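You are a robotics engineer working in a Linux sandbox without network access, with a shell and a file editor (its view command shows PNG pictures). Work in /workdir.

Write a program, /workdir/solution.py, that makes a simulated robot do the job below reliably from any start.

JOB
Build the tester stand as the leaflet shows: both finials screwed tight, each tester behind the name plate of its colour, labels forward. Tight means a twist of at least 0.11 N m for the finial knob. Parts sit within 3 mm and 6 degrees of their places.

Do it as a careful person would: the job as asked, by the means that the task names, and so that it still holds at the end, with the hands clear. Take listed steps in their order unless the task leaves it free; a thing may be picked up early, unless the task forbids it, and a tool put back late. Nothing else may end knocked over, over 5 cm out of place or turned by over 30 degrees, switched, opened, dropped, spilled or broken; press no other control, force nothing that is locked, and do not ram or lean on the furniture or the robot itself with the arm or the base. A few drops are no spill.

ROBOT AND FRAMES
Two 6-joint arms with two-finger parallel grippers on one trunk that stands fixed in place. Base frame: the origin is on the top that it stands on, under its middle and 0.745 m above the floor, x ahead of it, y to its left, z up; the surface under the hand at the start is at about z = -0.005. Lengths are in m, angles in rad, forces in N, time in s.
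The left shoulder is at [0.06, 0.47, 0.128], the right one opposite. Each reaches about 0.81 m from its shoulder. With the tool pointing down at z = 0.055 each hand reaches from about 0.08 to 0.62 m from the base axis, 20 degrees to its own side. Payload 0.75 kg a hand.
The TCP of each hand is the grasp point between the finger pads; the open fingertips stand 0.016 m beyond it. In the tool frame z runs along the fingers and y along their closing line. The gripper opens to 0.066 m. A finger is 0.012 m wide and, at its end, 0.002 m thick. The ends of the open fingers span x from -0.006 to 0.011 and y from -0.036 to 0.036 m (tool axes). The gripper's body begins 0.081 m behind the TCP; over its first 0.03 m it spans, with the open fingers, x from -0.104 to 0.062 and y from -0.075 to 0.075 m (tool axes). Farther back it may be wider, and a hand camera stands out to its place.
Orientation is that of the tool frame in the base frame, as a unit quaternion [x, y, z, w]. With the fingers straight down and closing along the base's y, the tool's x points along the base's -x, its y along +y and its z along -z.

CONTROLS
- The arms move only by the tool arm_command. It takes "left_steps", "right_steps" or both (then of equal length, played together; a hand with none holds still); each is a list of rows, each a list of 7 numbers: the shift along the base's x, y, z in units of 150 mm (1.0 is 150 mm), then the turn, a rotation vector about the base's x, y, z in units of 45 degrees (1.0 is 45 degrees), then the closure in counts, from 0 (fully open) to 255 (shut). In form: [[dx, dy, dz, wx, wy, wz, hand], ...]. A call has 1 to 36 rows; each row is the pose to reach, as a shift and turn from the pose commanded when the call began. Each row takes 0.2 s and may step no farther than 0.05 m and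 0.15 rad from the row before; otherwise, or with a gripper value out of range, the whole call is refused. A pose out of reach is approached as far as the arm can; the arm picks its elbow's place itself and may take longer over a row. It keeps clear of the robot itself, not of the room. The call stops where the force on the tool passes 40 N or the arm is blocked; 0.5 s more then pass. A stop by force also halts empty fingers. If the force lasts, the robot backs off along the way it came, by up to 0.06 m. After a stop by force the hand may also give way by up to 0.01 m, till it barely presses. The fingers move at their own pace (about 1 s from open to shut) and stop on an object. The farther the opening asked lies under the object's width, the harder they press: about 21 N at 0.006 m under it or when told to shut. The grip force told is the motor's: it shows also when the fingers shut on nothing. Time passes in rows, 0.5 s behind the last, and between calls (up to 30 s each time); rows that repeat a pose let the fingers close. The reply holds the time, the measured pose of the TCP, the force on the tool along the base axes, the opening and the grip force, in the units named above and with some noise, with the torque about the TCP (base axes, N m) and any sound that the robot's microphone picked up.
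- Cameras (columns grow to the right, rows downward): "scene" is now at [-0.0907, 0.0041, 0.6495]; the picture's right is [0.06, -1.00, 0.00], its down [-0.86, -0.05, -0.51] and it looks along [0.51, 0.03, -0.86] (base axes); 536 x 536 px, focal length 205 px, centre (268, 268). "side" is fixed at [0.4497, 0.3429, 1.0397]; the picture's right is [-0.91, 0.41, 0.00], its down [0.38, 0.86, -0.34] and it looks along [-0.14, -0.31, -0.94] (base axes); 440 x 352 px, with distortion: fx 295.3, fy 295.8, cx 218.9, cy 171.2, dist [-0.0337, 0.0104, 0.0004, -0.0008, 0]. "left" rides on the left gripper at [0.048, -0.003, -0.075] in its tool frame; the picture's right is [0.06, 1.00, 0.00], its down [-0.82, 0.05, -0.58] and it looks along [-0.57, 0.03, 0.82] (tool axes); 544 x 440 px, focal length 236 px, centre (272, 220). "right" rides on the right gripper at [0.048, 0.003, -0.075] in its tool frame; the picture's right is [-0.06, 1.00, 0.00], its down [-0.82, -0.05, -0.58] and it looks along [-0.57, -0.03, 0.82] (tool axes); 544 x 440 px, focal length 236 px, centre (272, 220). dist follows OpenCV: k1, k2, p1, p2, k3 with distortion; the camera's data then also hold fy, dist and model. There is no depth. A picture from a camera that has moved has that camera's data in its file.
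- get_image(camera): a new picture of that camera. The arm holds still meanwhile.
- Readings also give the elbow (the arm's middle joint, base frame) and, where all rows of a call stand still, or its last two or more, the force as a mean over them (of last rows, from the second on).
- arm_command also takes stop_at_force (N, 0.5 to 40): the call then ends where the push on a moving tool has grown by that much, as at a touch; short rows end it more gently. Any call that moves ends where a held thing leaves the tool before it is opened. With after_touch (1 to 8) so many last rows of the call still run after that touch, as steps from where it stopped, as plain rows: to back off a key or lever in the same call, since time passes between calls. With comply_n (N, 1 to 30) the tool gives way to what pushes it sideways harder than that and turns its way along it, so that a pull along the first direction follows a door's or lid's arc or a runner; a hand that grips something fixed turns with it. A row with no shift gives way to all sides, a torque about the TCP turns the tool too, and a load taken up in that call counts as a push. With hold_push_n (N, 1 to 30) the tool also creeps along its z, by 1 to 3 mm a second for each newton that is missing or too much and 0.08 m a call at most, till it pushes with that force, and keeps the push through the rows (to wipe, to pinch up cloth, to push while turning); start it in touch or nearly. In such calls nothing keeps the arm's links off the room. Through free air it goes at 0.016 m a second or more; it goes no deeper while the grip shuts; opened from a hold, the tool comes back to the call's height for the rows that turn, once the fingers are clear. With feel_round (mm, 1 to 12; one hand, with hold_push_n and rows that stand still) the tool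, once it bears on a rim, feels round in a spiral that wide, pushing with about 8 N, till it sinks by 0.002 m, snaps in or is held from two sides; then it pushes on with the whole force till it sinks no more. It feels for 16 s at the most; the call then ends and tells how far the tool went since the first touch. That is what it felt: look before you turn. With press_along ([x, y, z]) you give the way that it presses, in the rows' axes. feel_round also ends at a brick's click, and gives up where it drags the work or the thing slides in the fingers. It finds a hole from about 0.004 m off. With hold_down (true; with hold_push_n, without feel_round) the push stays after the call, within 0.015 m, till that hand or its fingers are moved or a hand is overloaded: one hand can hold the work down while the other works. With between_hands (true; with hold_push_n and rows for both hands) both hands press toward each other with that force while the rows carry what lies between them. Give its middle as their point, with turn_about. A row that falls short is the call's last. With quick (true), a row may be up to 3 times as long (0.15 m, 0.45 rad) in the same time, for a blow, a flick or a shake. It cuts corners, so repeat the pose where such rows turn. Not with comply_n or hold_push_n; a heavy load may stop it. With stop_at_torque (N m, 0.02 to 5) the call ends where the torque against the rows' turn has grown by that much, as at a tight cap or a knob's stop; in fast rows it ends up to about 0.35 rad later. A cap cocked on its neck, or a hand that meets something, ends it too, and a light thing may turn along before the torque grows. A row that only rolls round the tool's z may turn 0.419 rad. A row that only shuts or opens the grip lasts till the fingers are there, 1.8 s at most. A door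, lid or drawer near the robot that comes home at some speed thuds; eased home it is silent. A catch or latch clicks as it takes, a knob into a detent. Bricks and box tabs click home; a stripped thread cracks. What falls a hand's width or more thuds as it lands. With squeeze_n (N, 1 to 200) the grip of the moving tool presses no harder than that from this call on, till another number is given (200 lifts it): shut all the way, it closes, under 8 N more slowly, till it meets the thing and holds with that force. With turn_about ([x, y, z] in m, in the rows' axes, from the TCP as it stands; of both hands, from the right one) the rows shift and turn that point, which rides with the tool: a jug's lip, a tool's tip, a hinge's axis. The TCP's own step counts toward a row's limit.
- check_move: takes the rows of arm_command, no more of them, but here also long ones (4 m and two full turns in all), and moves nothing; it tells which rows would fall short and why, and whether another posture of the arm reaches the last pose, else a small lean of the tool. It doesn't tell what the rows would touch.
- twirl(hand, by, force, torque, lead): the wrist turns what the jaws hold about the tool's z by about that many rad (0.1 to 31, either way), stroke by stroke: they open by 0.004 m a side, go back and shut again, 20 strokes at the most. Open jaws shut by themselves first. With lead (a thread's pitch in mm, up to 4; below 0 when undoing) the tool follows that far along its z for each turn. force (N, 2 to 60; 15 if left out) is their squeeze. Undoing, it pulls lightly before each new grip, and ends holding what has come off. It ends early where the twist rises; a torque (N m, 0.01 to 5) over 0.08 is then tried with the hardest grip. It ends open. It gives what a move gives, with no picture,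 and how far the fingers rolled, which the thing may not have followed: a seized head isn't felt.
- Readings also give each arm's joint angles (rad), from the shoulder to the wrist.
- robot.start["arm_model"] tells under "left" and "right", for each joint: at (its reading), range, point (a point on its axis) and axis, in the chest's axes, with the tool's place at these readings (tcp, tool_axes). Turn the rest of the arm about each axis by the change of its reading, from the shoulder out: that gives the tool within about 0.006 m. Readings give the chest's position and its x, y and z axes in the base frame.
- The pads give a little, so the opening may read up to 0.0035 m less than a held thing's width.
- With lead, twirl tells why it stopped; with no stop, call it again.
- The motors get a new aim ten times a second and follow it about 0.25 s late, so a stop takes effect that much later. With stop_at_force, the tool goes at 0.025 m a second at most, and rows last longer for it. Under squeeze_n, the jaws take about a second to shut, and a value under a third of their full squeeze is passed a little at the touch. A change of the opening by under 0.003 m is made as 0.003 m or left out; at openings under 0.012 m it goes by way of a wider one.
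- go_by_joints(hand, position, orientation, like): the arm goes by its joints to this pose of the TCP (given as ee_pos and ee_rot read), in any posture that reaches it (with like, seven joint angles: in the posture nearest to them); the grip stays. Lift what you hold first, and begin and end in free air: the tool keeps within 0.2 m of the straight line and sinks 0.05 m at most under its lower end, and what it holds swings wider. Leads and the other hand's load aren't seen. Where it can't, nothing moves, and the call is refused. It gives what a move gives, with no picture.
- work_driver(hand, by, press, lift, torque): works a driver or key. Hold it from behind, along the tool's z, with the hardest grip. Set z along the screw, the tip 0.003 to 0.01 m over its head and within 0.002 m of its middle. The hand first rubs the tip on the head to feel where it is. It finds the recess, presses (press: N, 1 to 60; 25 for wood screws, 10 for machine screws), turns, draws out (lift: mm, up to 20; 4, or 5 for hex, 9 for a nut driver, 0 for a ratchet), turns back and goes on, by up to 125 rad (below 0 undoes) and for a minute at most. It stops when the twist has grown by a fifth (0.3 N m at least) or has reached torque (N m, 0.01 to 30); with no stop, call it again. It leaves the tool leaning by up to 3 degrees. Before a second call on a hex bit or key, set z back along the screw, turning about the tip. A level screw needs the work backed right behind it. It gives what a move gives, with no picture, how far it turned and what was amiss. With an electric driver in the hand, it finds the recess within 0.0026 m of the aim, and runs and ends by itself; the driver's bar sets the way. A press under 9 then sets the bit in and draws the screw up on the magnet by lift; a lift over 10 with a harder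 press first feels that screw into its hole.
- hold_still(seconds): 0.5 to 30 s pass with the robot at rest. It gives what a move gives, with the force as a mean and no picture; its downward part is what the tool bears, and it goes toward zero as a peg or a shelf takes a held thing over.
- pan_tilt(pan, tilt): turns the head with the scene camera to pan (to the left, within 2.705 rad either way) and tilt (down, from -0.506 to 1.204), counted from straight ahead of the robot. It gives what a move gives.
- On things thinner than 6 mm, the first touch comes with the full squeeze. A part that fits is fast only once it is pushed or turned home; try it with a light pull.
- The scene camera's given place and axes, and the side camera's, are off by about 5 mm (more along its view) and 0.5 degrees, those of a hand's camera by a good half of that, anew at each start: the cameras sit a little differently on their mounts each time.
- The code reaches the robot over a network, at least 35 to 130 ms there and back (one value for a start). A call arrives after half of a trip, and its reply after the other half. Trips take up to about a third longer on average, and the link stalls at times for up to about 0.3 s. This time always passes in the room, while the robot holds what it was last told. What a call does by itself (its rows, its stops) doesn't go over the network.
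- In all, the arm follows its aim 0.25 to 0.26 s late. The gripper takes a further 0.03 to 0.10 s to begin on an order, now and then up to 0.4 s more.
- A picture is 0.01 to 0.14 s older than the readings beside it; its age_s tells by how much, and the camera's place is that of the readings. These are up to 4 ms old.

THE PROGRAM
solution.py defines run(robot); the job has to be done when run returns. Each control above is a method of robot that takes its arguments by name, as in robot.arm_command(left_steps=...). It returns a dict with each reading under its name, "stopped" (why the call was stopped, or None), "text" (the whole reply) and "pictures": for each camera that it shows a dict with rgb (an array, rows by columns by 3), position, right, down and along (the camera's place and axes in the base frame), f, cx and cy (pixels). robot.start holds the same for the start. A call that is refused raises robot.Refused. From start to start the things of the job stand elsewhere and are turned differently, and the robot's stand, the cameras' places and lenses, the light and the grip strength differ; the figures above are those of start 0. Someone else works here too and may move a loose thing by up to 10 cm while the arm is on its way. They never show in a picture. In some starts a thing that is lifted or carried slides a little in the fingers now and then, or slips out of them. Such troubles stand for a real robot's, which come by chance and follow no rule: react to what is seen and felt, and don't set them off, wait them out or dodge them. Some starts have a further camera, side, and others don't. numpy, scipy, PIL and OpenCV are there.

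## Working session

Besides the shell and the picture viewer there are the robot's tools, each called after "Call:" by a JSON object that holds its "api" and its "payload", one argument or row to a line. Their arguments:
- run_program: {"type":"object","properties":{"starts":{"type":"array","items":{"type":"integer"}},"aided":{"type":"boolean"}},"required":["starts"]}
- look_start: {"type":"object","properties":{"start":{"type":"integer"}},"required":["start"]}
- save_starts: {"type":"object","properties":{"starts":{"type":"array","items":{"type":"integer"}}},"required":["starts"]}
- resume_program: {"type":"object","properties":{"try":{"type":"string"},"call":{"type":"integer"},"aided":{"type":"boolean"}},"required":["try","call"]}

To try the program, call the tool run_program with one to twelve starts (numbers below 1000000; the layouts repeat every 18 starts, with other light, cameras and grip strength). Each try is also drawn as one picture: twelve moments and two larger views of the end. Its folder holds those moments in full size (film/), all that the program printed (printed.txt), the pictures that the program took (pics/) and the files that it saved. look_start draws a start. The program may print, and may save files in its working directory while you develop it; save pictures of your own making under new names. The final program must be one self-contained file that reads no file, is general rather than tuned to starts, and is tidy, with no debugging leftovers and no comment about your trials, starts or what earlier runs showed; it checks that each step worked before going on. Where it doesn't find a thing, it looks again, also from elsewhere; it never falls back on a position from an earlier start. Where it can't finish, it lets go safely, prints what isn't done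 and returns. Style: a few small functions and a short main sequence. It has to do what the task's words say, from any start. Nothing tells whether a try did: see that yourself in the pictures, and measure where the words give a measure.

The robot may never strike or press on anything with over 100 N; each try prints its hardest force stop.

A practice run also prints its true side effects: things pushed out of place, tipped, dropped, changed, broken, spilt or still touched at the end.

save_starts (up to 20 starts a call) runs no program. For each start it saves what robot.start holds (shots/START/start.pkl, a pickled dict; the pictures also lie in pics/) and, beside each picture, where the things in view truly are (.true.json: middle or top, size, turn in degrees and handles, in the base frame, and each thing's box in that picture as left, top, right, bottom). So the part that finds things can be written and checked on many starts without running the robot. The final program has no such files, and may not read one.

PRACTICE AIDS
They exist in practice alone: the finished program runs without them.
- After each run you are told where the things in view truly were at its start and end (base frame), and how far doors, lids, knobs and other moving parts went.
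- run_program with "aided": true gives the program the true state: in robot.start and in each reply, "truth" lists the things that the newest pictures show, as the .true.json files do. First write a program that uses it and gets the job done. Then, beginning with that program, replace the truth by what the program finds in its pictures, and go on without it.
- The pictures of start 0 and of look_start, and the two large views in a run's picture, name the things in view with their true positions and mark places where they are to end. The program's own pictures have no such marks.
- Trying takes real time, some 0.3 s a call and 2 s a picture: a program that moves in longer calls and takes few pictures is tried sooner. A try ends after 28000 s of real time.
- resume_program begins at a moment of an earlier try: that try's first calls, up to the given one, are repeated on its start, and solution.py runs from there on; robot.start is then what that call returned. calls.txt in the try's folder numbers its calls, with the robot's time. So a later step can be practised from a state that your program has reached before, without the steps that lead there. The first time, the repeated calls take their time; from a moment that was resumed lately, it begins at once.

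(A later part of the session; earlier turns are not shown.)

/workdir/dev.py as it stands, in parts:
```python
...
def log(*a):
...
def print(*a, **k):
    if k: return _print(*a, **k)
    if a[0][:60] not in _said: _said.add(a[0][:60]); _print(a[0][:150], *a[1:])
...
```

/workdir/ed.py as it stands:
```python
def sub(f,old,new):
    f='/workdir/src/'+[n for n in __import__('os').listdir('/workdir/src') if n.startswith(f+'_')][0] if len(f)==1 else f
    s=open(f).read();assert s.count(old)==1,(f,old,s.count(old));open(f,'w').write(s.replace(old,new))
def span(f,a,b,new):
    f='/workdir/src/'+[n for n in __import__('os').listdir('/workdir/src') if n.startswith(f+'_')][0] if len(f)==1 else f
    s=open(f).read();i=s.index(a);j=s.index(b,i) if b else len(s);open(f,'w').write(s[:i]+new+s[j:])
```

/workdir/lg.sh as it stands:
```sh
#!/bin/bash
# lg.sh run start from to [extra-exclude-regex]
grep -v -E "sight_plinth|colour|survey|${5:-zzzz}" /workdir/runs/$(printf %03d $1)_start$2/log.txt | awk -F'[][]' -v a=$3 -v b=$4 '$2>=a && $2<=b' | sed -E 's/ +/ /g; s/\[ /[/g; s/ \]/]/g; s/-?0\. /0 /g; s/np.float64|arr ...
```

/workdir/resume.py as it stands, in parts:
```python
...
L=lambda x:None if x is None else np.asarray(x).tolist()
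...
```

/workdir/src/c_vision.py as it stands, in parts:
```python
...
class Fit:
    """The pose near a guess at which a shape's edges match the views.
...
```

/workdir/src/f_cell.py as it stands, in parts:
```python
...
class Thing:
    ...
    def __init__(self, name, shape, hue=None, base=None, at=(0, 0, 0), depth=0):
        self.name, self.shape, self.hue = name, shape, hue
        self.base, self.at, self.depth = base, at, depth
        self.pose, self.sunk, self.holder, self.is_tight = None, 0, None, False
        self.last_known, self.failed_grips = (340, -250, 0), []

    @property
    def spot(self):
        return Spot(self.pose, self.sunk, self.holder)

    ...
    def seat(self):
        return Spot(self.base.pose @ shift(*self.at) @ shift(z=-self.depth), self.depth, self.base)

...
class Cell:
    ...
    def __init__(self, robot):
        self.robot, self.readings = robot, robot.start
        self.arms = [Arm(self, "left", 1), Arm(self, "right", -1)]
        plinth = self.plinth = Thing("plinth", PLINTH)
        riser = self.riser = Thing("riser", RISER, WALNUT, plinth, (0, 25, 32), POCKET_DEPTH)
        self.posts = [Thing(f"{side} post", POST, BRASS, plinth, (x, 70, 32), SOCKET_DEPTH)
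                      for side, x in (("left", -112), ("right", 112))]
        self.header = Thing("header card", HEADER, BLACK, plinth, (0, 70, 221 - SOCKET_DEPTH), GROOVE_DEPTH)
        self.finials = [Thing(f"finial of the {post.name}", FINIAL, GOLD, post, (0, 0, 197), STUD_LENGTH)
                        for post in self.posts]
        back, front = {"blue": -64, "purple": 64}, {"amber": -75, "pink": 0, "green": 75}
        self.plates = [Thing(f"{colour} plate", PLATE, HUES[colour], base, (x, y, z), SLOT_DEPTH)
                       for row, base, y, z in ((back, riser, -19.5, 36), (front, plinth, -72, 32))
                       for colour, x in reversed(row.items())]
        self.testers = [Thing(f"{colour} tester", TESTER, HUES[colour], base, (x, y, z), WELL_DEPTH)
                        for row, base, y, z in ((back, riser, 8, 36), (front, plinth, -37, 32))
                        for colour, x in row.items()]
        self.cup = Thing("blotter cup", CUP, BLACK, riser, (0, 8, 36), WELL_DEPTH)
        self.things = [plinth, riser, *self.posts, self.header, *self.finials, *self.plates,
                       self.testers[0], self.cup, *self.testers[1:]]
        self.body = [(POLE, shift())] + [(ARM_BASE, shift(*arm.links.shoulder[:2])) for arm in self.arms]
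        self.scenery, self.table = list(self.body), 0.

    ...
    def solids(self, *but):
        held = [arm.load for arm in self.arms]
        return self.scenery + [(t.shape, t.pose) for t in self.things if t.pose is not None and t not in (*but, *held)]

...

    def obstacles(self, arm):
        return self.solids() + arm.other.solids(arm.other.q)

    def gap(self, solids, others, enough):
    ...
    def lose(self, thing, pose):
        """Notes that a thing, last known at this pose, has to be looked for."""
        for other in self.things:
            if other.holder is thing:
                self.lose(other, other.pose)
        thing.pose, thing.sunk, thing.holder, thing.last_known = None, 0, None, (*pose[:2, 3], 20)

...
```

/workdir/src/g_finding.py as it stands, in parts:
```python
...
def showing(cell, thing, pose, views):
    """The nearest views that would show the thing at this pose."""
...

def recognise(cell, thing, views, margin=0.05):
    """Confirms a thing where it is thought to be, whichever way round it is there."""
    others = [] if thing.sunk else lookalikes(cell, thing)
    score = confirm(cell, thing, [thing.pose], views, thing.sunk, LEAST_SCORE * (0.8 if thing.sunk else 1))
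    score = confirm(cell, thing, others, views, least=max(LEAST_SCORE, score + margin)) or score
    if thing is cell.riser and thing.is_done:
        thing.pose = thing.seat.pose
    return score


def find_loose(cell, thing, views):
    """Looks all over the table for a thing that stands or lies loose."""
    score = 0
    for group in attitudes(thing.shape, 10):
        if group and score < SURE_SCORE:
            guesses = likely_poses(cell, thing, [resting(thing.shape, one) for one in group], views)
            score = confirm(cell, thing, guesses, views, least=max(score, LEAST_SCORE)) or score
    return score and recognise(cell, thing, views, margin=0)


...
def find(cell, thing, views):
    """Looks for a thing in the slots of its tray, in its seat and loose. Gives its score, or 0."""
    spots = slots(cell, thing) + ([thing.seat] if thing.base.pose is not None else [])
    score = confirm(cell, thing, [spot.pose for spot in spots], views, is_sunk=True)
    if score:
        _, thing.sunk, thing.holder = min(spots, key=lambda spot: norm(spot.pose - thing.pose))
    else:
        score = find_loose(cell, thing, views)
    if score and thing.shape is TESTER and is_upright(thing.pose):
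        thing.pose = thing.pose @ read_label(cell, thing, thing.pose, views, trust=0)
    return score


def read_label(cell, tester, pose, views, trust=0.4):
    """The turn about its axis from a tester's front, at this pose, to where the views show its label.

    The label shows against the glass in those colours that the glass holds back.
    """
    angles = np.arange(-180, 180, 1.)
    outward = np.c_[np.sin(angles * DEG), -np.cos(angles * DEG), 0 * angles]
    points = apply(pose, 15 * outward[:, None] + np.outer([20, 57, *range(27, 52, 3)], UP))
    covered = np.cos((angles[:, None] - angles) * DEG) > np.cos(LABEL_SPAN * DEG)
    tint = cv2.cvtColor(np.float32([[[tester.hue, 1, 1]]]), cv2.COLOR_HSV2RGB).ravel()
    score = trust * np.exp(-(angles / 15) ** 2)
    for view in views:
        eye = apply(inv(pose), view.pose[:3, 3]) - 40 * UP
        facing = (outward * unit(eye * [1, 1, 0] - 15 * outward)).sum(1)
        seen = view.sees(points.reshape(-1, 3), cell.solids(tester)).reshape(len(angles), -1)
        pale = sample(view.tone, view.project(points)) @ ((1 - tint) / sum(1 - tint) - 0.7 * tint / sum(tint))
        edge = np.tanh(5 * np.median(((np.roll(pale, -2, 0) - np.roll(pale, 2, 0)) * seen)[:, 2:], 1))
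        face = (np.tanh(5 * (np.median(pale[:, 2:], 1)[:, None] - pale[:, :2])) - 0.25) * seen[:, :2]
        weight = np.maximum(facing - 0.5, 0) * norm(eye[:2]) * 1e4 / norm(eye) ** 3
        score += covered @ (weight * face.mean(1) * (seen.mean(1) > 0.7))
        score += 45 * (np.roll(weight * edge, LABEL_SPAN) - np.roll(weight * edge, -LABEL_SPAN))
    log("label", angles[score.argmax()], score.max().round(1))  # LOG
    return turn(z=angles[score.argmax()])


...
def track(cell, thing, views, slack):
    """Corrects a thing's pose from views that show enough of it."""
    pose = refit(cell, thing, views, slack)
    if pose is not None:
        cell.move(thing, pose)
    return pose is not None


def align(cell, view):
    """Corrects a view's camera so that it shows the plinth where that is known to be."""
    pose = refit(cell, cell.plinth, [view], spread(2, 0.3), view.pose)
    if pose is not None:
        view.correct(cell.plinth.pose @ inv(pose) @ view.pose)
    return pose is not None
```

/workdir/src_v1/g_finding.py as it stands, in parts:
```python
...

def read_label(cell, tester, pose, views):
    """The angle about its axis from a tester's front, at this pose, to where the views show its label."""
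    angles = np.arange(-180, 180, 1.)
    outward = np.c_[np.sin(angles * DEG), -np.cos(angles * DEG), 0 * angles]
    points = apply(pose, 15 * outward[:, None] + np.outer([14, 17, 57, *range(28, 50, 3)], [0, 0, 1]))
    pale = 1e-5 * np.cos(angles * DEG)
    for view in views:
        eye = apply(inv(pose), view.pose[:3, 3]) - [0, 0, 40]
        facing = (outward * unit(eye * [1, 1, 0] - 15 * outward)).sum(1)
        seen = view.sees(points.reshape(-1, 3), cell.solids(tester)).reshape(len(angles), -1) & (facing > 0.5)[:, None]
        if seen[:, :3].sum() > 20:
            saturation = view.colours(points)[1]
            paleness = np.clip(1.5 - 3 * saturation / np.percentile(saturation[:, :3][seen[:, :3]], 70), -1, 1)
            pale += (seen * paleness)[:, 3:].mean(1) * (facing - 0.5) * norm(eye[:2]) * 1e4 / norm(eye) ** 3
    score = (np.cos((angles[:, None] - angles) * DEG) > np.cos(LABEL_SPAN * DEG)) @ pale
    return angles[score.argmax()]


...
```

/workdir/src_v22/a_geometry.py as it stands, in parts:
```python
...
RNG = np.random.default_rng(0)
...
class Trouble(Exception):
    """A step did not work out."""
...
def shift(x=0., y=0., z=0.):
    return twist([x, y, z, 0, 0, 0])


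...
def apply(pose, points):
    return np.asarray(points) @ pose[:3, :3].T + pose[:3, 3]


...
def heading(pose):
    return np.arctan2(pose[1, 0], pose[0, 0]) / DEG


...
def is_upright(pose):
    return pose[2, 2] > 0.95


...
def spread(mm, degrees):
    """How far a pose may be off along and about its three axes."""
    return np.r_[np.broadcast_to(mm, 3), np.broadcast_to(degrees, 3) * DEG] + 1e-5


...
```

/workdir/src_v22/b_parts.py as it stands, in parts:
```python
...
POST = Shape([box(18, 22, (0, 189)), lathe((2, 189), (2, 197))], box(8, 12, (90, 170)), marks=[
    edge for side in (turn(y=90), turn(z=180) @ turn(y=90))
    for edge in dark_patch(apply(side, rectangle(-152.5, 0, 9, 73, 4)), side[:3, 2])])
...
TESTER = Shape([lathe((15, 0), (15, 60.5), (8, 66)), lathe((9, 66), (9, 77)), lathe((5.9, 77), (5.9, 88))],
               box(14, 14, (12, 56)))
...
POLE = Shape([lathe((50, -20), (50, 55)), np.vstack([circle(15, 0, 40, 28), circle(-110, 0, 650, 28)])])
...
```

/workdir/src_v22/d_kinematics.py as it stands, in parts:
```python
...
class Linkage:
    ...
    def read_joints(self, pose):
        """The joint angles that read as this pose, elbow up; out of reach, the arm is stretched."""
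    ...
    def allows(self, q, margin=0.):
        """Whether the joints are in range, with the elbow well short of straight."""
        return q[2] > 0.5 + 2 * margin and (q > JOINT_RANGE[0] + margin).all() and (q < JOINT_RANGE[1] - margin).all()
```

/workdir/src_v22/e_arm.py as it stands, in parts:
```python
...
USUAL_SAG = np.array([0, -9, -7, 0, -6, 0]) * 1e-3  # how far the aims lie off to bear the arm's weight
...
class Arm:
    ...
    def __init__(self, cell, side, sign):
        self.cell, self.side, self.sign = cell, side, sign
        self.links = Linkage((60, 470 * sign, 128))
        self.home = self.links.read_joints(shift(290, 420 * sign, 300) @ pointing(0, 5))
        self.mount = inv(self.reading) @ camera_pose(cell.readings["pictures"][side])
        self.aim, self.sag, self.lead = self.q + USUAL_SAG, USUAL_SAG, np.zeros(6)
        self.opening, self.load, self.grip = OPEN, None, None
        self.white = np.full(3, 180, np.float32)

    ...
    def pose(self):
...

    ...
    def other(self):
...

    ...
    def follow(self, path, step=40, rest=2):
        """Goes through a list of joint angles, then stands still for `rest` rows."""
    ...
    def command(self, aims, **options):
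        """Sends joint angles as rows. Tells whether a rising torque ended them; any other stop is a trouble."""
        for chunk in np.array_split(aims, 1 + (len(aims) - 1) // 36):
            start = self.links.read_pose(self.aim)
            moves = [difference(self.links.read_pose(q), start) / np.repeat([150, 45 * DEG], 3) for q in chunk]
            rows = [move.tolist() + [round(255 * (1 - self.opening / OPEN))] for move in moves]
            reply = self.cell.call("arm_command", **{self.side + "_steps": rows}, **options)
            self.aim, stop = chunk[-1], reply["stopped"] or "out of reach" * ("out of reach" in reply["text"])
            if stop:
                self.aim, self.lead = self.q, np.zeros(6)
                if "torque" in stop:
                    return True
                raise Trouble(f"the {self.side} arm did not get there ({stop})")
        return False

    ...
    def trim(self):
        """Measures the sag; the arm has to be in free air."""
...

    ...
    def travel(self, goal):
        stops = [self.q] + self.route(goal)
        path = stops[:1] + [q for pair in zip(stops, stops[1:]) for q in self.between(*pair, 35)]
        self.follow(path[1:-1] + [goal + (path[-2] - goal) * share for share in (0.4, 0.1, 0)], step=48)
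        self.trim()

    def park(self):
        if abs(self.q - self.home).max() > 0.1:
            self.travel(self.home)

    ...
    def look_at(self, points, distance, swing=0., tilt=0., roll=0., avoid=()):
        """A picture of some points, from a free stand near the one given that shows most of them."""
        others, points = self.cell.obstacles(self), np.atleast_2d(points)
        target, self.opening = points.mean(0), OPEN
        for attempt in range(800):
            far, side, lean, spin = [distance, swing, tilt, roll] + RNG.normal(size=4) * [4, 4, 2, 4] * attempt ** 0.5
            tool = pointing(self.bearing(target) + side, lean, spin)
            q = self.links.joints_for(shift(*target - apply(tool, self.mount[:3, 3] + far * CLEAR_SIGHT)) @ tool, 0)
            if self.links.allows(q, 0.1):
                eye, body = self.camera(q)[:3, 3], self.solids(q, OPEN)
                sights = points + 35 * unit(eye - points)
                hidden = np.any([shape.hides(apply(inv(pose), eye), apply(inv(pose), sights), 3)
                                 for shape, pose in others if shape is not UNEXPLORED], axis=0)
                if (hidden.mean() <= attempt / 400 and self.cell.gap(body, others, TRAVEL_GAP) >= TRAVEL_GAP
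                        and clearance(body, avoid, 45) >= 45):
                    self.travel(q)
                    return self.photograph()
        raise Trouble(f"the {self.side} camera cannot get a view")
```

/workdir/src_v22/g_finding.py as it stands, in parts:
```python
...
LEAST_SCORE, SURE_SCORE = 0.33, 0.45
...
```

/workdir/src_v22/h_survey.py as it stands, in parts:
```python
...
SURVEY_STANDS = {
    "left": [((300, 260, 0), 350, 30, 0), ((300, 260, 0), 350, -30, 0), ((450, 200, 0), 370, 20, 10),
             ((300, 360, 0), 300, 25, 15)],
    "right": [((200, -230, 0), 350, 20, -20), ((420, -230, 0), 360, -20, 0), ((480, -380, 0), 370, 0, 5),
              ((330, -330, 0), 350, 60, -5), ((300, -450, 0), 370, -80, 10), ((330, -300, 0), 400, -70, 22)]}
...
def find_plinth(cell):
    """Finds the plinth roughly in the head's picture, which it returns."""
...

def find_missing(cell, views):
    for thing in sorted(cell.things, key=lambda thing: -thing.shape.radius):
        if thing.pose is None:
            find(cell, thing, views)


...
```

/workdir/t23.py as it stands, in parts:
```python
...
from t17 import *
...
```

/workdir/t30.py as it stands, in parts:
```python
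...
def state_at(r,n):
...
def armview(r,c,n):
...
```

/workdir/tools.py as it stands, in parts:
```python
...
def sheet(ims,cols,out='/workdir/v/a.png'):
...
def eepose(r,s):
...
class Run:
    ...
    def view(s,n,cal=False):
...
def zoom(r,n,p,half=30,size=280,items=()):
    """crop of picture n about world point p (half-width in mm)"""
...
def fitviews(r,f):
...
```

```bash
cd /workdir && grep -h "pulled" runs/022_start{19,20,24}/log.txt | sed -E 's/ +/ /g'; ./lg.sh 22 24 452 500 "PLINTH" | cut -c1-120; python3 - <<'E'
from tools import *
r=Run(22,24)
for n in list(range(466,482)):
    T=r.calls[n-1]['r'].get('truth') or []
    print(n,r.calls[n-1]['who'][-3:],[((np.array(t['centre'])*1000).round().tolist(),t['tilt']) for t in T if 'post' in t['name']], r.calls[n-1]['r'].get('right_ee_pos'))
ims=[]
for i,f in enumerate(r.fits):
    if f['shape']=='POST' and 476<f['n']<484:
        for m,_ in f['views']: ims.append(zoom(r,m,apply(f['pose'],(0,0,170)),70,350,[(POST,f['pose'])]))
sheet(ims,4)
E
```

```text
[366] pulled [ -0.33 -0.88 200.08] [-4.08 1.01 3.06] [4.3, -9.8, -0.2]
[544] pulled [ 1.32 -6.29 203.14] [-5.21 -1.77 6.29] [4.9, 2.6, 1.1]
[560] pulled [ -1.34 -0.5 197.75] [-3.6 -0.99 0.74] [7.3, 5.8, -1.2]
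[484] pulled [ -0.69 0.19 197.54] [-3.83 1.56 0.34] [6.1, -6.6, -0.9]
[698] pulled [ -1.43 -0.36 198.42] [-4.54 -1.27 1.49] [6.6, 7.6, -0.3]
[350] pulled [ 0.24 -0.8 196.11] [ 3.77 4.87 -1.09] [-7.8, -11.9, -8.3]
[472] pulled [ 2.49 -3.6 199.75] [1.34 6.09 2.65] [-2.1, -12.3, -7.7]
[490] pulled [ 2.74 -3.14 194.61] [ 2.96 6.93 -2.2 ] [-0.3, -9.8, -0.2]
[504] pulled [ 3.2 -3.32 205.84] [0.67 4.93 8.83] [-1.5, -11.5, -7.4]
[520] pulled [ 2.64 -3.25 202.54] [1.83 6.39 5.59] [-2.3, -11.7, -8.0]
[536] pulled [ 2.13 -3.18 202.53] [4.68 5.46 5.59] [-2.5, -11.3, -6.3]
[551] pulled [ 2.61 -2.69 202.72] [1.52 4.5 5.75] [-1.8, -11.4, -6.5]
[566] pulled [ 2.83 -2.96 203.54] [0.17 5.6 6.53] [-2.1, -9.7, -7.2]
[584] pulled [ 1.48 -2.29 195.78] [ 3.46 5.04 -0.98] [-0.6, -10.1, -3.9]
[454] at grip [-0.34 -0.34 -0.52 0.11 0.31 -0.04]
[455] gripped finial of the right post 23.8 [-0.25 -0.76 -0.94 0.02 0.23 -0.36]
[462] fit 294 track POST q 0.65 n 252 [-0.63 -0.72 -0.01 -0.03 0.33 0.]
[465] hover [0.44 0.43 3.63 0.29 0.58 0.03] [0.79 0.3 21.2]
[472] fit 299 track POST q 0.60 n 241 [0.46 0.07 0 -0.54 0.3 0.]
[472] pulled [2.49 -3.6 199.75] [1.34 6.09 2.65] [-2.1, -12.3, -7.7]
[477] fit 302 track POST q 0.55 n 244 [-0.35 1.03 0 1.87 -1.07 -0.01]
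[483] hover [0.34 0.97 1.7 0 0.15 -0.12] [0.73 0.01 22.15]
[490] fit 307 track POST q 0.68 n 255 [0.08 -0.23 -0.01 -0.8 0.97 0.02]
[490] pulled [2.74 -3.14 194.61] [2.96 6.93 -2.2] [-0.3, -9.8, -0.2]
[495] fit 310 track POST q 0.68 n 232 [-0.49 -0.32 0 0.4 -0.93 -0.02]
[497] hover [-0.54 -0.24 1.51 0.02 -0.1 -0.08] [0.73 0.14 18.77]
466 ['slide', 'follow', 'command'] [([311.0, -111.0, 97.0], 0), ([117.0, -1.0, 97.0], 1)] [0.1191, -0.0012, 0.2162]
467 ['start_thread', 'roll', 'command'] [([312.0, -112.0, 97.0], 1), ([118.0, -1.0, 97.0], 1)] [0.122, -0.0003, 0.2156]
468 ['start_thread', 'roll', 'command'] [([312.0, -112.0, 97.0], 1), ([117.0, -2.0, 97.0], 2)] [0.1204, -0.0041, 0.2156]
469 ['slide', 'follow', 'command'] [([311.0, -111.0, 97.0], 0), ([116.0, -1.0, 101.0], 1)] [0.1182, -0.0006, 0.2196]
470 ['slide', 'follow', 'command'] [([311.0, -111.0, 97.0], 0), ([117.0, 2.0, 101.0], 1)] [0.1193, 0.0059, 0.2188]
471 ['start_thread', 'look', 'photograph'] [([311.0, -111.0, 97.0], 0), ([117.0, 2.0, 101.0], 1)] None
472 ['start_thread', 'look', 'photograph'] [([311.0, -111.0, 97.0], 0), ([117.0, 2.0, 101.0], 1)] None
473 ['start_thread', 'roll', 'command'] [([311.0, -111.0, 97.0], 0), ([117.0, 2.0, 101.0], 1)] [0.1197, 0.006, 0.2189]
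474 ['start_thread', 'roll', 'command'] [([311.0, -111.0, 97.0], 0), ([118.0, 3.0, 100.0], 2)] [0.1215, 0.0074, 0.2198]
475 ['slide', 'follow', 'command'] [([311.0, -112.0, 97.0], 0), ([116.0, -1.0, 107.0], 1)] [0.1172, 0.0001, 0.2272]
476 ['check_held', 'look', 'photograph'] [([311.0, -112.0, 97.0], 0), ([116.0, -1.0, 107.0], 1)] None
477 ['check_held', 'look', 'photograph'] [([311.0, -112.0, 97.0], 0), ([116.0, -1.0, 107.0], 1)] None
478 ['slide', 'follow', 'command'] [([311.0, -112.0, 97.0], 1), ([115.0, -2.0, 107.0], 2)] [0.1164, -0.0041, 0.2265]
479 ['slide', 'follow', 'command'] [([311.0, -112.0, 97.0], 1), ([115.0, -3.0, 107.0], 2)] [0.1163, -0.0045, 0.2264]
480 ['slide', 'follow', 'command'] [([311.0, -112.0, 97.0], 0), ([115.0, -2.0, 105.0], 2)] [0.1164, -0.0038, 0.2246]
481 ['slide', 'follow', 'command'] [([311.0, -112.0, 97.0], 0), ([115.0, -2.0, 104.0], 2)] [0.1163, -0.0042, 0.224]
```

View /workdir/v/a.png

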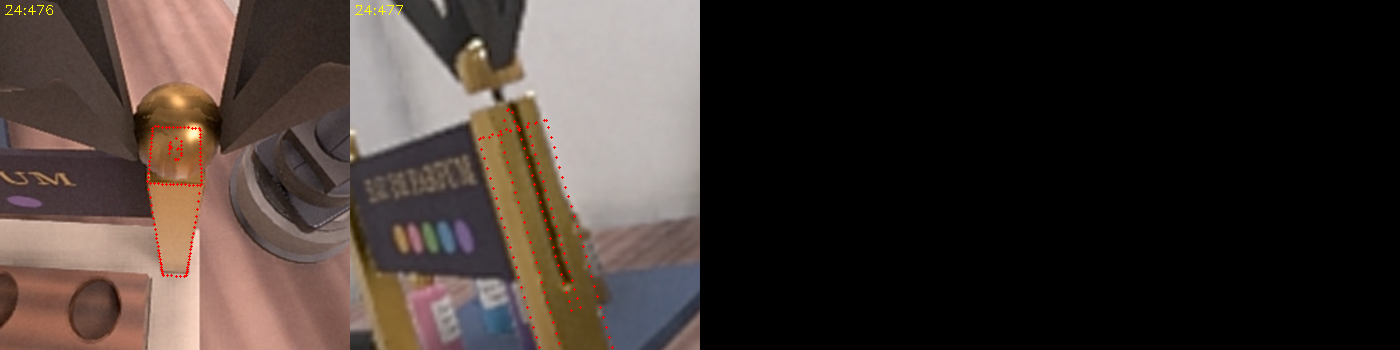

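```bash
cd /workdir && cat > t31.py <<'E'
from t30 import *
import re
ims=[]
for k in (19,20,22,23,24,26,28,30):
    r=Run(22,k)
    for l in open(r.dir+'/log.txt'):
        if 'pulled' not in l: continue
        n=int(l[1:l.index(']')]);c,t=state_at(r,n);f=[f for f in r.fits if f['n']==n and f['shape']=='POST'][0]
        V,scr=fitviews(r,f);v=V[0];tool=v.tool
        ff=[g for g in r.fits if g['n']<n and g['shape']=='FINIAL'][-2];grip=inv(r.view(ff['views'][0][0]).tool)@ff['pose']
        foot=apply(tool,grip[:3,3])
        g=f['guess'];g1=shift(*foot-apply(g,(0,0,196)))@g
        res=[Fit(POST,x,[v],spread([3,3,0],[1.5,1.5,1]),scr,x@shift(z=190)) for x in (g,g1)]
        z=lambda m:max([t['centre'][2] for t in r.calls[m-1]['r']['truth'] if 'post' in t['name']]+[0])*1000
        print(k,n,'rise %.0f'%(z(n-1)-z(n-7)),*['| q%.2f n%d %s'%(x.quality,x.count,(apply(inv(tool)@x.pose,(0,0,196))-grip[:3,3])[:2].round(1)) for x in res])
        if len(ims)<12 and (k,n) not in[(24,x) for x in(504,520,536,551,566)]: ims.append(zoom(r,v.n,foot-[0,0,30],70,240,[(POST,x.pose) for x in res]))
sheet(ims,6)
E
python3 t31.py | sed -E 's/ +/ /g'
```

```text
19 366 rise 5 | q0.55 n59 [-1.1 0.2] | q0.52 n60 [-0.1 0.4]
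19 544 rise 8 | q0.45 n80 [-2.2 0.4] | q0.48 n81 [-1. 0.3]
19 560 rise 2 | q0.45 n68 [-1.9 -0.1] | q0.42 n71 [-1.3 -0.2]
20 484 rise 3 | q0.49 n52 [-0.9 0.4] | q0.51 n51 [-0.5 0.4]
20 698 rise 3 | q0.52 n68 [-1.5 0.3] | q0.51 n67 [-1. 0.3]
22 381 rise 9 | q0.52 n60 [-2.8 -0.1] | q0.56 n60 [-1.2 -0.1]
22 396 rise -5 | q0.63 n59 [-0.9 0.1] | q0.63 n56 [-1.1 0.1]
22 522 rise 0 | q0.57 n66 [-0.6 3.1] | q0.47 n56 [1.4 2.5]
22 540 rise 0 | q0.49 n63 [-1. 6.2] | q0.33 n67 [2.5 5.1]
22 557 rise 0 | q0.49 n77 [-0. 18.1] | q0.22 n76 [0.2 6.5]
22 574 rise 0 | q0.52 n64 [-3. 9.6] | q0.44 n71 [1.1 8.7]
22 591 rise 0 | q0.56 n69 [-2.9 9.2] | q0.48 n73 [0.7 8.2]
22 609 rise 0 | q0.47 n88 [-1.5 17.3] | q0.48 n69 [-0.6 16.4]
22 627 rise 0 | q0.54 n66 [-1. 1.1] | q0.49 n61 [0.8 1. ]
23 367 rise 3 | q0.51 n53 [-1.3 0.5] | q0.53 n54 [-0.2 0.4]
23 493 rise 2 | q0.56 n68 [ 0.2 -0.2] | q0.57 n68 [ 0.4 -0.2]
24 350 rise 1 | q0.46 n61 [-1. -0.1] | q0.46 n62 [-0.4 -0.1]
24 472 rise 4 | q0.53 n58 [-2.4 -0.1] | q0.54 n60 [-1.1 0.1]
24 490 rise -2 | q0.55 n72 [-2.5 -0.1] | q0.51 n61 [-1.4 0.3]
24 504 rise 9 | q0.57 n61 [-4. -0.5] | q0.59 n62 [-1.5 0. ]
24 520 rise 3 | q0.41 n48 [-9. 1.1] | q0.48 n59 [-1.3 -0. ]
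24 536 rise 4 | q0.57 n64 [-2.7 -0.6] | q0.60 n64 [-1.4 -0.3]
24 551 rise 2 | q0.55 n59 [-3.3 -0. ] | q0.57 n62 [-1.2 0.2]
24 566 rise 3 | q0.40 n47 [-8.8 1.5] | q0.43 n59 [-1.4 0.2]
24 584 rise -3 | q0.54 n67 [-1.1 0. ] | q0.54 n67 [-1. -0.]
26 302 rise 3 | q0.58 n50 [-1.7 0.2] | q0.61 n47 [-1.1 0.2]
26 425 rise 5 | q0.54 n60 [-1.7 0.3] | q0.51 n57 [-1.2 0.9]
28 662 rise 7 | q0.46 n62 [-1.4 0.4] | q0.46 n63 [0.3 0.5]
28 786 rise 4 | q0.52 n61 [-0.9 0.1] | q0.53 n63 [ 0.3 -0.1]
30 487 rise 4 | q0.66 n62 [-0.7 -0.2] | q0.64 n63 [ 0.3 -0.1]
30 615 rise 3 | q0.63 n56 [-2.3 0.7] | q0.64 n56 [-1. 0.6]
```

View /workdir/v/a.png

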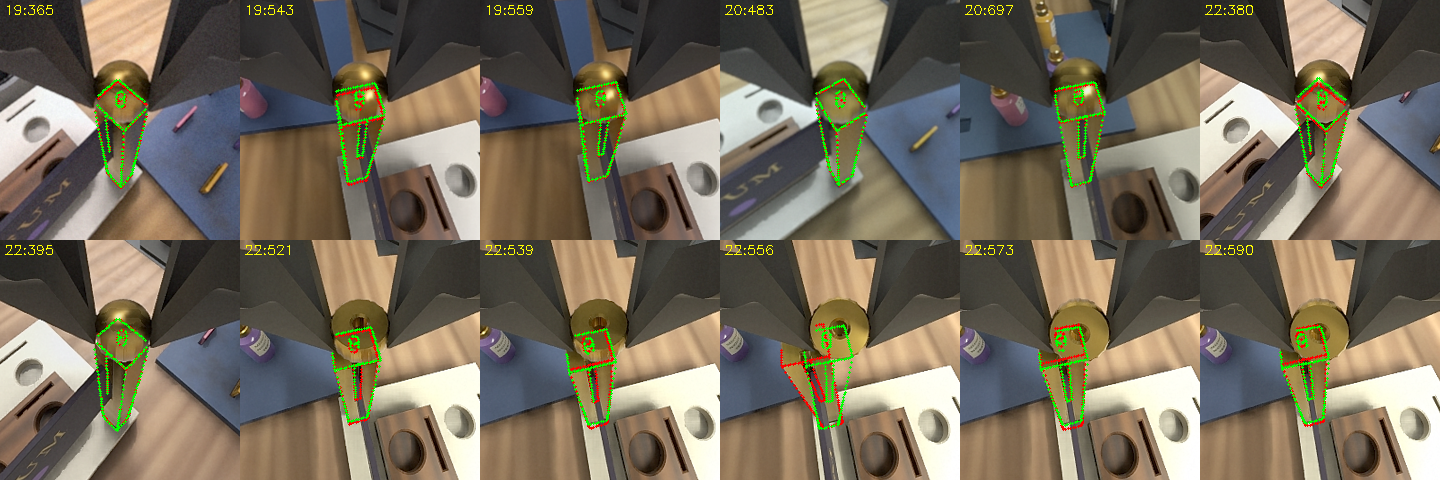

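```bash
cd /workdir && python3 - <<'E'
from ed import *
sub('g','margin=0.05','margin=0.12')
# ---- arm
sub('e','''        self.follow(path[1:-1] + [goal + (path[-2] - goal) * share for share in (0.4, 0.1, 0)], step=48)
        self.trim()
''','''        self.follow(path[1:-1] + [goal + (path[-2] - goal) * share for share in (0.4, 0.1, 0)], step=48)
        self.trim()
        # An unusual sag means that the robot's aim is not quite where it is thought to be.
        self.sag = USUAL_SAG + np.clip(0.75 * (self.sag - USUAL_SAG), -0.015, 0.015)
        self.aim = self.q + self.lead + self.sag
''')
sub('e','''                self.aim, self.lead = self.q, np.zeros(6)
''','''                self.aim, self.sag, self.lead = self.q + USUAL_SAG, USUAL_SAG, np.zeros(6)
''')
sub('e','''            if self.links.allows(q, 0.1):
                eye, body''','''            if self.links.allows(q, 0.1) and lean < 55:
                eye, body''')
# ---- cell
sub('f','''        self.last_known, self.failed_grips = (340, -250, 0), []
''','''        self.last_pose, self.failed_grips = shift(340, -250, 0), []
''')
sub('f','''        return self.solids() + arm.other.solids(arm.other.q)
''','''        """What an arm has to avoid; a lost thing may well be near where it was."""
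        lost = [(thing.shape, thing.last_pose) for thing in self.things if thing.pose is None]
        return self.solids() + lost + arm.other.solids(arm.other.q)
''')
sub('f','''thing.holder, thing.last_known = None, 0, None, (*pose[:2, 3], 20)''','''thing.holder, thing.last_pose = None, 0, None, pose''')
sub('f','''        self.body = [(POLE''','''        self.parts = self.things[1:]
        self.body = [(POLE''')
E
grep -n "last_known\|things\[1:\]" src/*.py dev.py smoke.py t7.py resume.py; cat smoke.py | head -70; python3 - <<'E'
from tools import *
# where does the robot's commanded pose lie after a stop?
for k in (23,26,28,30,19,22,24):
    r=Run(22,k)
    for n,c in enumerate(r.calls,1):
        if c['r'].get('stopped'):
            i=int('right hand' in c['r']['stopped']);s=('left','right')[i];L=r.links[i]
            print(k,n,c['r']['stopped'][28:45],((L.read_joints(eepose(r.calls[n]['r'],s))-L.read_joints(eepose(c['r'],s)))*1e3).round() if 'set_fingers' in r.calls[n]['who'] else '')
E
```

```text
src/f_cell.py:57:        self.parts = self.things[1:]
src/h_survey.py:108:        stands += [(thing.last_known, 290, swing, 10) for thing, swing in product(cell.things, (-50, 50))
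src/h_survey.py:109:                   if thing.pose is None and thing.last_known[1] * arm.sign > -80][:4]
src/h_survey.py:116:    for thing in cell.things[1:]:
src/z_main.py:27:        for thing in cell.things[1:]:
src/z_main.py:30:        if all(thing.is_done for thing in cell.things[1:]):
src/z_main.py:45:        print(f"Giving up: {trouble}. Not done: {', '.join(t.name for t in cell.things[1:] if not t.is_done)}.")
t7.py:19:    for j,t in enumerate(c.finials+c.things[1:]):
# smoke.py run start [full]: runs solution.py on an ideal mock robot from a logged survey (vision stubbed); log in /tmp/smoke/log.txt
import sys,os,runpy,numpy as np,tools,time
from scipy.spatial.transform import Rotation
r=tools.Run(sys.argv[1],sys.argv[2]);os.makedirs('/tmp/smoke',exist_ok=True);os.chdir('/tmp/smoke')
G={};exec(compile(open('/workdir/solution.py').read().replace('[:2]) < 3:','[:2]) < 30:'),'/workdir/solution.py','exec'),G)
class Mock:
    class Refused(Exception): pass
    def __init__(s):
        s.P={k:tools.eepose(r.start,k) for k in('left','right')};s.W={k:66. for k in s.P};s.t=0
        s.start=dict(r.start);s.start.pop('truth',0);s.M=dict(zip(s.P,r.mounts));s.want=0
        s.A=dict(s.P);s.K={k:G['Linkage']((60,470*g,128)) for k,g in(('left',1),('right',-1))}
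    def rep(s,**k):
        d=dict(stopped=None,text='',time=s.t)
        for a,P in s.P.items(): d.update({a+'_ee_pos':P[:3,3]/1000,a+'_ee_rot':Rotation.from_matrix(P[:3,:3]).as_quat(),a+'_gripper_width':s.W[a]/1000,a+'_contact_force':[0,0,0],a+'_ft_torque':[0,0,0]})
        return dict(d,**k)
    def arm_command(s,**k):
        for a in s.P:
            rows=k.get(a+'_steps')
            if rows:
                assert 1<=len(rows)<=36;P0=s.A[a];s.t+=.2*len(rows)+.5
                for w in rows:
                    P=tools.moved(P0,np.array(w[:6])*np.repeat([150,np.pi/4],3));d=tools.difference(P,s.A[a]);assert np.linalg.norm(d[:3])<=50 and np.linalg.norm(d[3:])<=.15 and 0<=w[6]<=255,d;s.A[a]=P
                    K=s.K[a];q=K.read_joints(P);L=G['FRICTION_LEAD'];s.P[a]=K.read_pose(np.clip(K.read_joints(s.P[a]),q-L,q+L))
                s.W[a]=s.want if w[6]==255 else 66*(1-w[6]/255)
        s.n=getattr(s,'n',0)+('stop_at_torque' in k);r=s.rep()
        if s.n==3 and w[6]==255:
            r['left_ft_torque']=r['right_ft_torque']=[0,0,.4]
            if 'stop_at_torque' in k: r['stopped']='the torque grew';s.A=dict(s.A,**{a:s.P[a] for a in s.P if a+'_steps' in k})
        if w[6]==0: s.n=0
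        return r
    def pan_tilt(s,**k): return s.rep()
    def hold_still(s,**k): return s.rep()
    def get_image(s,camera):
        p=dict(r.start['pictures'][camera],rgb=np.full((440,544,3),100,'u1'))
        if camera in s.P: C=s.P[camera]@s.M[camera];p.update(position=C[:3,3]/1000,right=C[:3,0],down=C[:3,1],along=C[:3,2])
        return dict(pictures={camera:p},text='')
F=G['Fit'];fi=F.__init__
def f(s,*a,**k): fi(s,*a,**k);s.quality=.9*(s.count>0)
F.__init__=f;F.search=lambda s:None;F.refine=lambda s,x:None
G['View'].likeness=lambda s,p,h:np.ones(len(p));rl=G['read_label'];G['read_label']=lambda *a,**k:0*np.nan_to_num(rl(*a))+np.eye(4)
sv=G['survey']
def survey(c):
    if len(sys.argv)>3: sv(c)
    th,sc,_=r.survey if hasattr(r,'survey') else (r.things,r.scenery,0)
    for a,e in zip(c.arms,r.errors): a.links.errors=e;c.robot._r.A[a.side]=c.robot._r.P[a.side]=a.links.read_pose(a.home)
    c.call('hold_still')
    for a in c.arms: a.aim=a.q;a.trim()
    c.scenery=[(eval(a,G),p) for a,p in sc]
    for t,(n,sh,p,*x) in zip(c.things,th): t.pose=p;t.sunk=(x+[0])[0]
    c.table=c.plinth.pose[2,3]
G['survey']=survey;pk=G['grasp']
def pick(c,a,t,g): c.robot._r.want=g.width;return pk(c,a,t,g)
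G['grasp']=pick
sk=G['sink'];G['sink']=lambda a,most,step=5:sk(a,most-12.5-1e-6,(most-12.5)/2)
np.seterr(all='ignore');G['run'](Mock());print(os.popen('grep -A30 Traceback log.txt;tail -1 log.txt').read())
23 452 ): the torque gre [ 1.  0. -0. -2.  2. -3.]
23 577 ): the torque gre [0. 0. 0. 0. 0. 0.]
26 384 ): the torque gre [ 1. -0. -0.  2. -0. -7.]
26 512 d): the torque gr [-0. -1.  1. -2. -1. -2.]
28 745 ): the torque gre [ 0. -1.  1. -0. -0. -4.]
28 870 d): the torque gr [  0.   1.  -1.   3.  -1. -10.]
30 68 ): the held thing [11. -2.  2.  4.  5.  7.]
30 572 d): the torque gr [-1.  2. -3.  4. -3. -1.]
30 701 ): the torque gre [-1. -1.  1.  2.  1. -6.]
19 450 ): the torque gre [ 1.  0. -1. -0.  5. -7.]
19 474 ): the held thing [-0. -0.  1. -1. -9.  1.]
19 643 ): the torque gre [ 2.  1. -1. -3.  1. -6.]
19 2030 ): the held thing 
22 479 : the torque grew [ 0. -0.  0. -0. -0. -8.]
22 858 ): the arm was bl 
22 1132 ): the held thing 
24 72 ): the held thing [ 0. -0. -3. -4. -6.  3.]
24 433 d): the torque gr [ 0.  0. -0.  3. -1. -2.]
24 682 ): the torque gre [ 1. -1.  1. -1.  6. -8.]
```

```bash
cd /workdir && python3 - <<'E'
from ed import *
sub('f','self.last_pose, self.failed_grips = shift(340, -250, 0), []','self.last_pose, self.failed_grips = None, []')
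sub('f','''        lost = [(thing.shape, thing.last_pose) for thing in self.things if thing.pose is None]
        return self.solids() + lost + arm.other.solids(arm.other.q)
''','''        return self.solids() + self.lost() + arm.other.solids(arm.other.q)
''')
sub('f','''    def obstacles(self, arm):''','''    def lost(self):
        return [(t.shape, t.last_pose) for t in self.parts if t.pose is None and t.last_pose is not None]

    def obstacles(self, arm):''')
span('h','def find_missing',None,'''def inspect(cell, thing, views):
    """Adds two close views of the place where a thing is thought to be; unless they show it, it is lost."""
    core, close = apply(thing.pose, thing.shape.core), []
    arm = min(cell.arms, key=lambda arm: abs(norm(core[0] - arm.links.shoulder) - 330))
    with suppress(Trouble):
        for swing in (-35, 35):
            close.append(arm.look_at(core, 200 + thing.shape.radius, swing, 15))
    arm.park()
    views += close
    if not recognise(cell, thing, close, margin=0):
        cell.lose(thing, thing.pose)
    log("INSPECTED", thing.name, thing.pose is not None)  # LOG


def find_missing(cell, views):
    """Looks for the parts that have no pose, the large ones first, and inspects the doubtful finds."""
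    for _ in range(3):
        missing = sorted((part for part in cell.parts if part.pose is None), key=lambda part: -part.shape.radius)
        scores = [find(cell, part, views) for part in missing]
        doubtful = [part for part, score in zip(missing, scores) if score and (score < SURE_SCORE or not is_upright(part.pose))]
        if not doubtful:
            return
        for part in doubtful:
            if part.pose is not None:
                inspect(cell, part, views)


def take_stock(cell):
    """Looks at the whole table afresh, and finds what is lost or no longer where it was."""
    views = []
    for arm in cell.arms:
        arm.other.park()
        stands = [(apply(cell.plinth.pose, (0, 0, 60)), 340, swing, 20) for swing in (-45, 0, 45)] + SURVEY_STANDS[arm.side]
        stands += [((*pose[:2, 3], 20), 290, swing, 10) for (_, pose), swing in product(cell.lost(), (-50, 50))
                   if pose[1, 3] * arm.sign > -80][:4]
        for target, *stand in stands:
            with suppress(Trouble):
                views.append(arm.look_at(target + RNG.normal(size=3) * 15, *stand))
        arm.park()
    if not track(cell, cell.plinth, views, spread([3, 3, 1.5], [0, 0, 1])):
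        find_plinth(cell)
        if not track(cell, cell.plinth, views, spread(8, [0, 0, 2])):
            raise Trouble("the plinth is not to be seen")
    for part in cell.parts:
        if part.pose is not None and showing(cell, part, part.pose, views) and not recognise(cell, part, views):
            inspect(cell, part, views)
    log("STOCK lost", [t.name for t in cell.things if t.pose is None])  # LOG
    find_missing(cell, views)
    log("STOCK missing", [t.name for t in cell.things if t.pose is None])  # LOG
''')
# label reading goes with recognise
sub('g','''def recognise(cell, thing, views, margin=0.12):
    """Confirms a thing where it is thought to be, whichever way round it is there."""
''','''def recognise(cell, thing, views, margin=0.12):
    """Confirms a thing where it is thought to be, whichever way round it is there. Gives its score, or 0."""
''')
sub('g','''    if thing is cell.riser and thing.is_done:
        thing.pose = thing.seat.pose
    return score
''','''    if thing is cell.riser and thing.is_done:
        thing.pose = thing.seat.pose
    if score and thing.shape is TESTER and is_upright(thing.pose):
        thing.pose = thing.pose @ read_label(cell, thing, thing.pose, views)
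    return score
''')
span('g','    if score:\n        _, thing.sunk','def read_label','''    if score:
        _, thing.sunk, thing.holder = min(spots, key=lambda spot: norm(spot.pose - thing.pose))
    return (score or find_loose(cell, thing, views)) and max(recognise(cell, thing, views, margin=0), LEAST_SCORE)


''')
sub('g','    return score and recognise(cell, thing, views, margin=0)\n','    return score\n')
sub('g','def read_label(cell, tester, pose, views, trust=0.4):','def read_label(cell, tester, pose, views):')
sub('g','score = trust * np.exp','score = 0.4 * np.exp')
E
cat > t32.py <<'E'
# label readings in the last take_stock
from t30 import *
for k in sys.argv[2:]:
    r=Run(sys.argv[1],k);N=len(r.calls);c,_=state_at(r,N)
    for t,(nm,sh,p) in zip(c.things,r.things): t.pose=p
    ns=[n for n,x in enumerate(r.calls,1) if x['name']=='get_image' and n>r.states[-1][0]]
    V=[armview(r,c,n) for n in ns];T=r.calls[-1]['r']['truth']+sum([r.calls[n-1]['r']['truth'] for n in ns],[]);py=[t for t in T if 'plinth' in t['name']][0]['yaw'];out=[]
    for al in (0,1):
      if al: [align(c,v) for v in V]
      for t in c.testers:
        L=[];tools.log=lambda *a:L.append(a);p=t.pose;s=recognise(c,t,V)
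        tt=min([x for x in T if x['name']=='tester'],key=lambda x:norm(np.array(x['centre'][:2])*1000-p[:2,3]))
        out.append('%.2f %.0f>%.0f(%.0f)'%(s,heading(inv(t.seat.pose)@p),heading(inv(t.seat.pose)@t.pose),(tt['yaw']-py+180)%360-180));t.pose=p
      out.append('\n  ')
    print(k,*out[:-1])
E
python3 t32.py 22 23 26 30
```

```text
23 0.44 0>1(1) 0.39 -3>-0(0) 0.51 0>0(1) 0.45 1>1(2) 0.47 0>1(2) 
   0.43 0>1(1) 0.42 -3>-0(0) 0.52 0>0(1) 0.45 1>1(2) 0.49 0>0(2)
26 0.37 1>1(2) 0.36 1>4(3) 0.42 -2>2(1) 0.39 -2>-0(0) 0.44 -1>1(1) 
   0.39 1>0(2) 0.37 1>3(3) 0.42 -2>1(1) 0.41 -2>0(0) 0.45 -1>0(1)
30 0.50 -0>0(2) 0.41 -1>2(1) 0.45 -1>1(1) 0.47 -3>2(-1) 0.41 1>-2(-1) 
   0.50 -0>-1(2) 0.41 -1>1(1) 0.46 -1>0(1) 0.46 -3>0(-1) 0.40 1>-2(-1)
```

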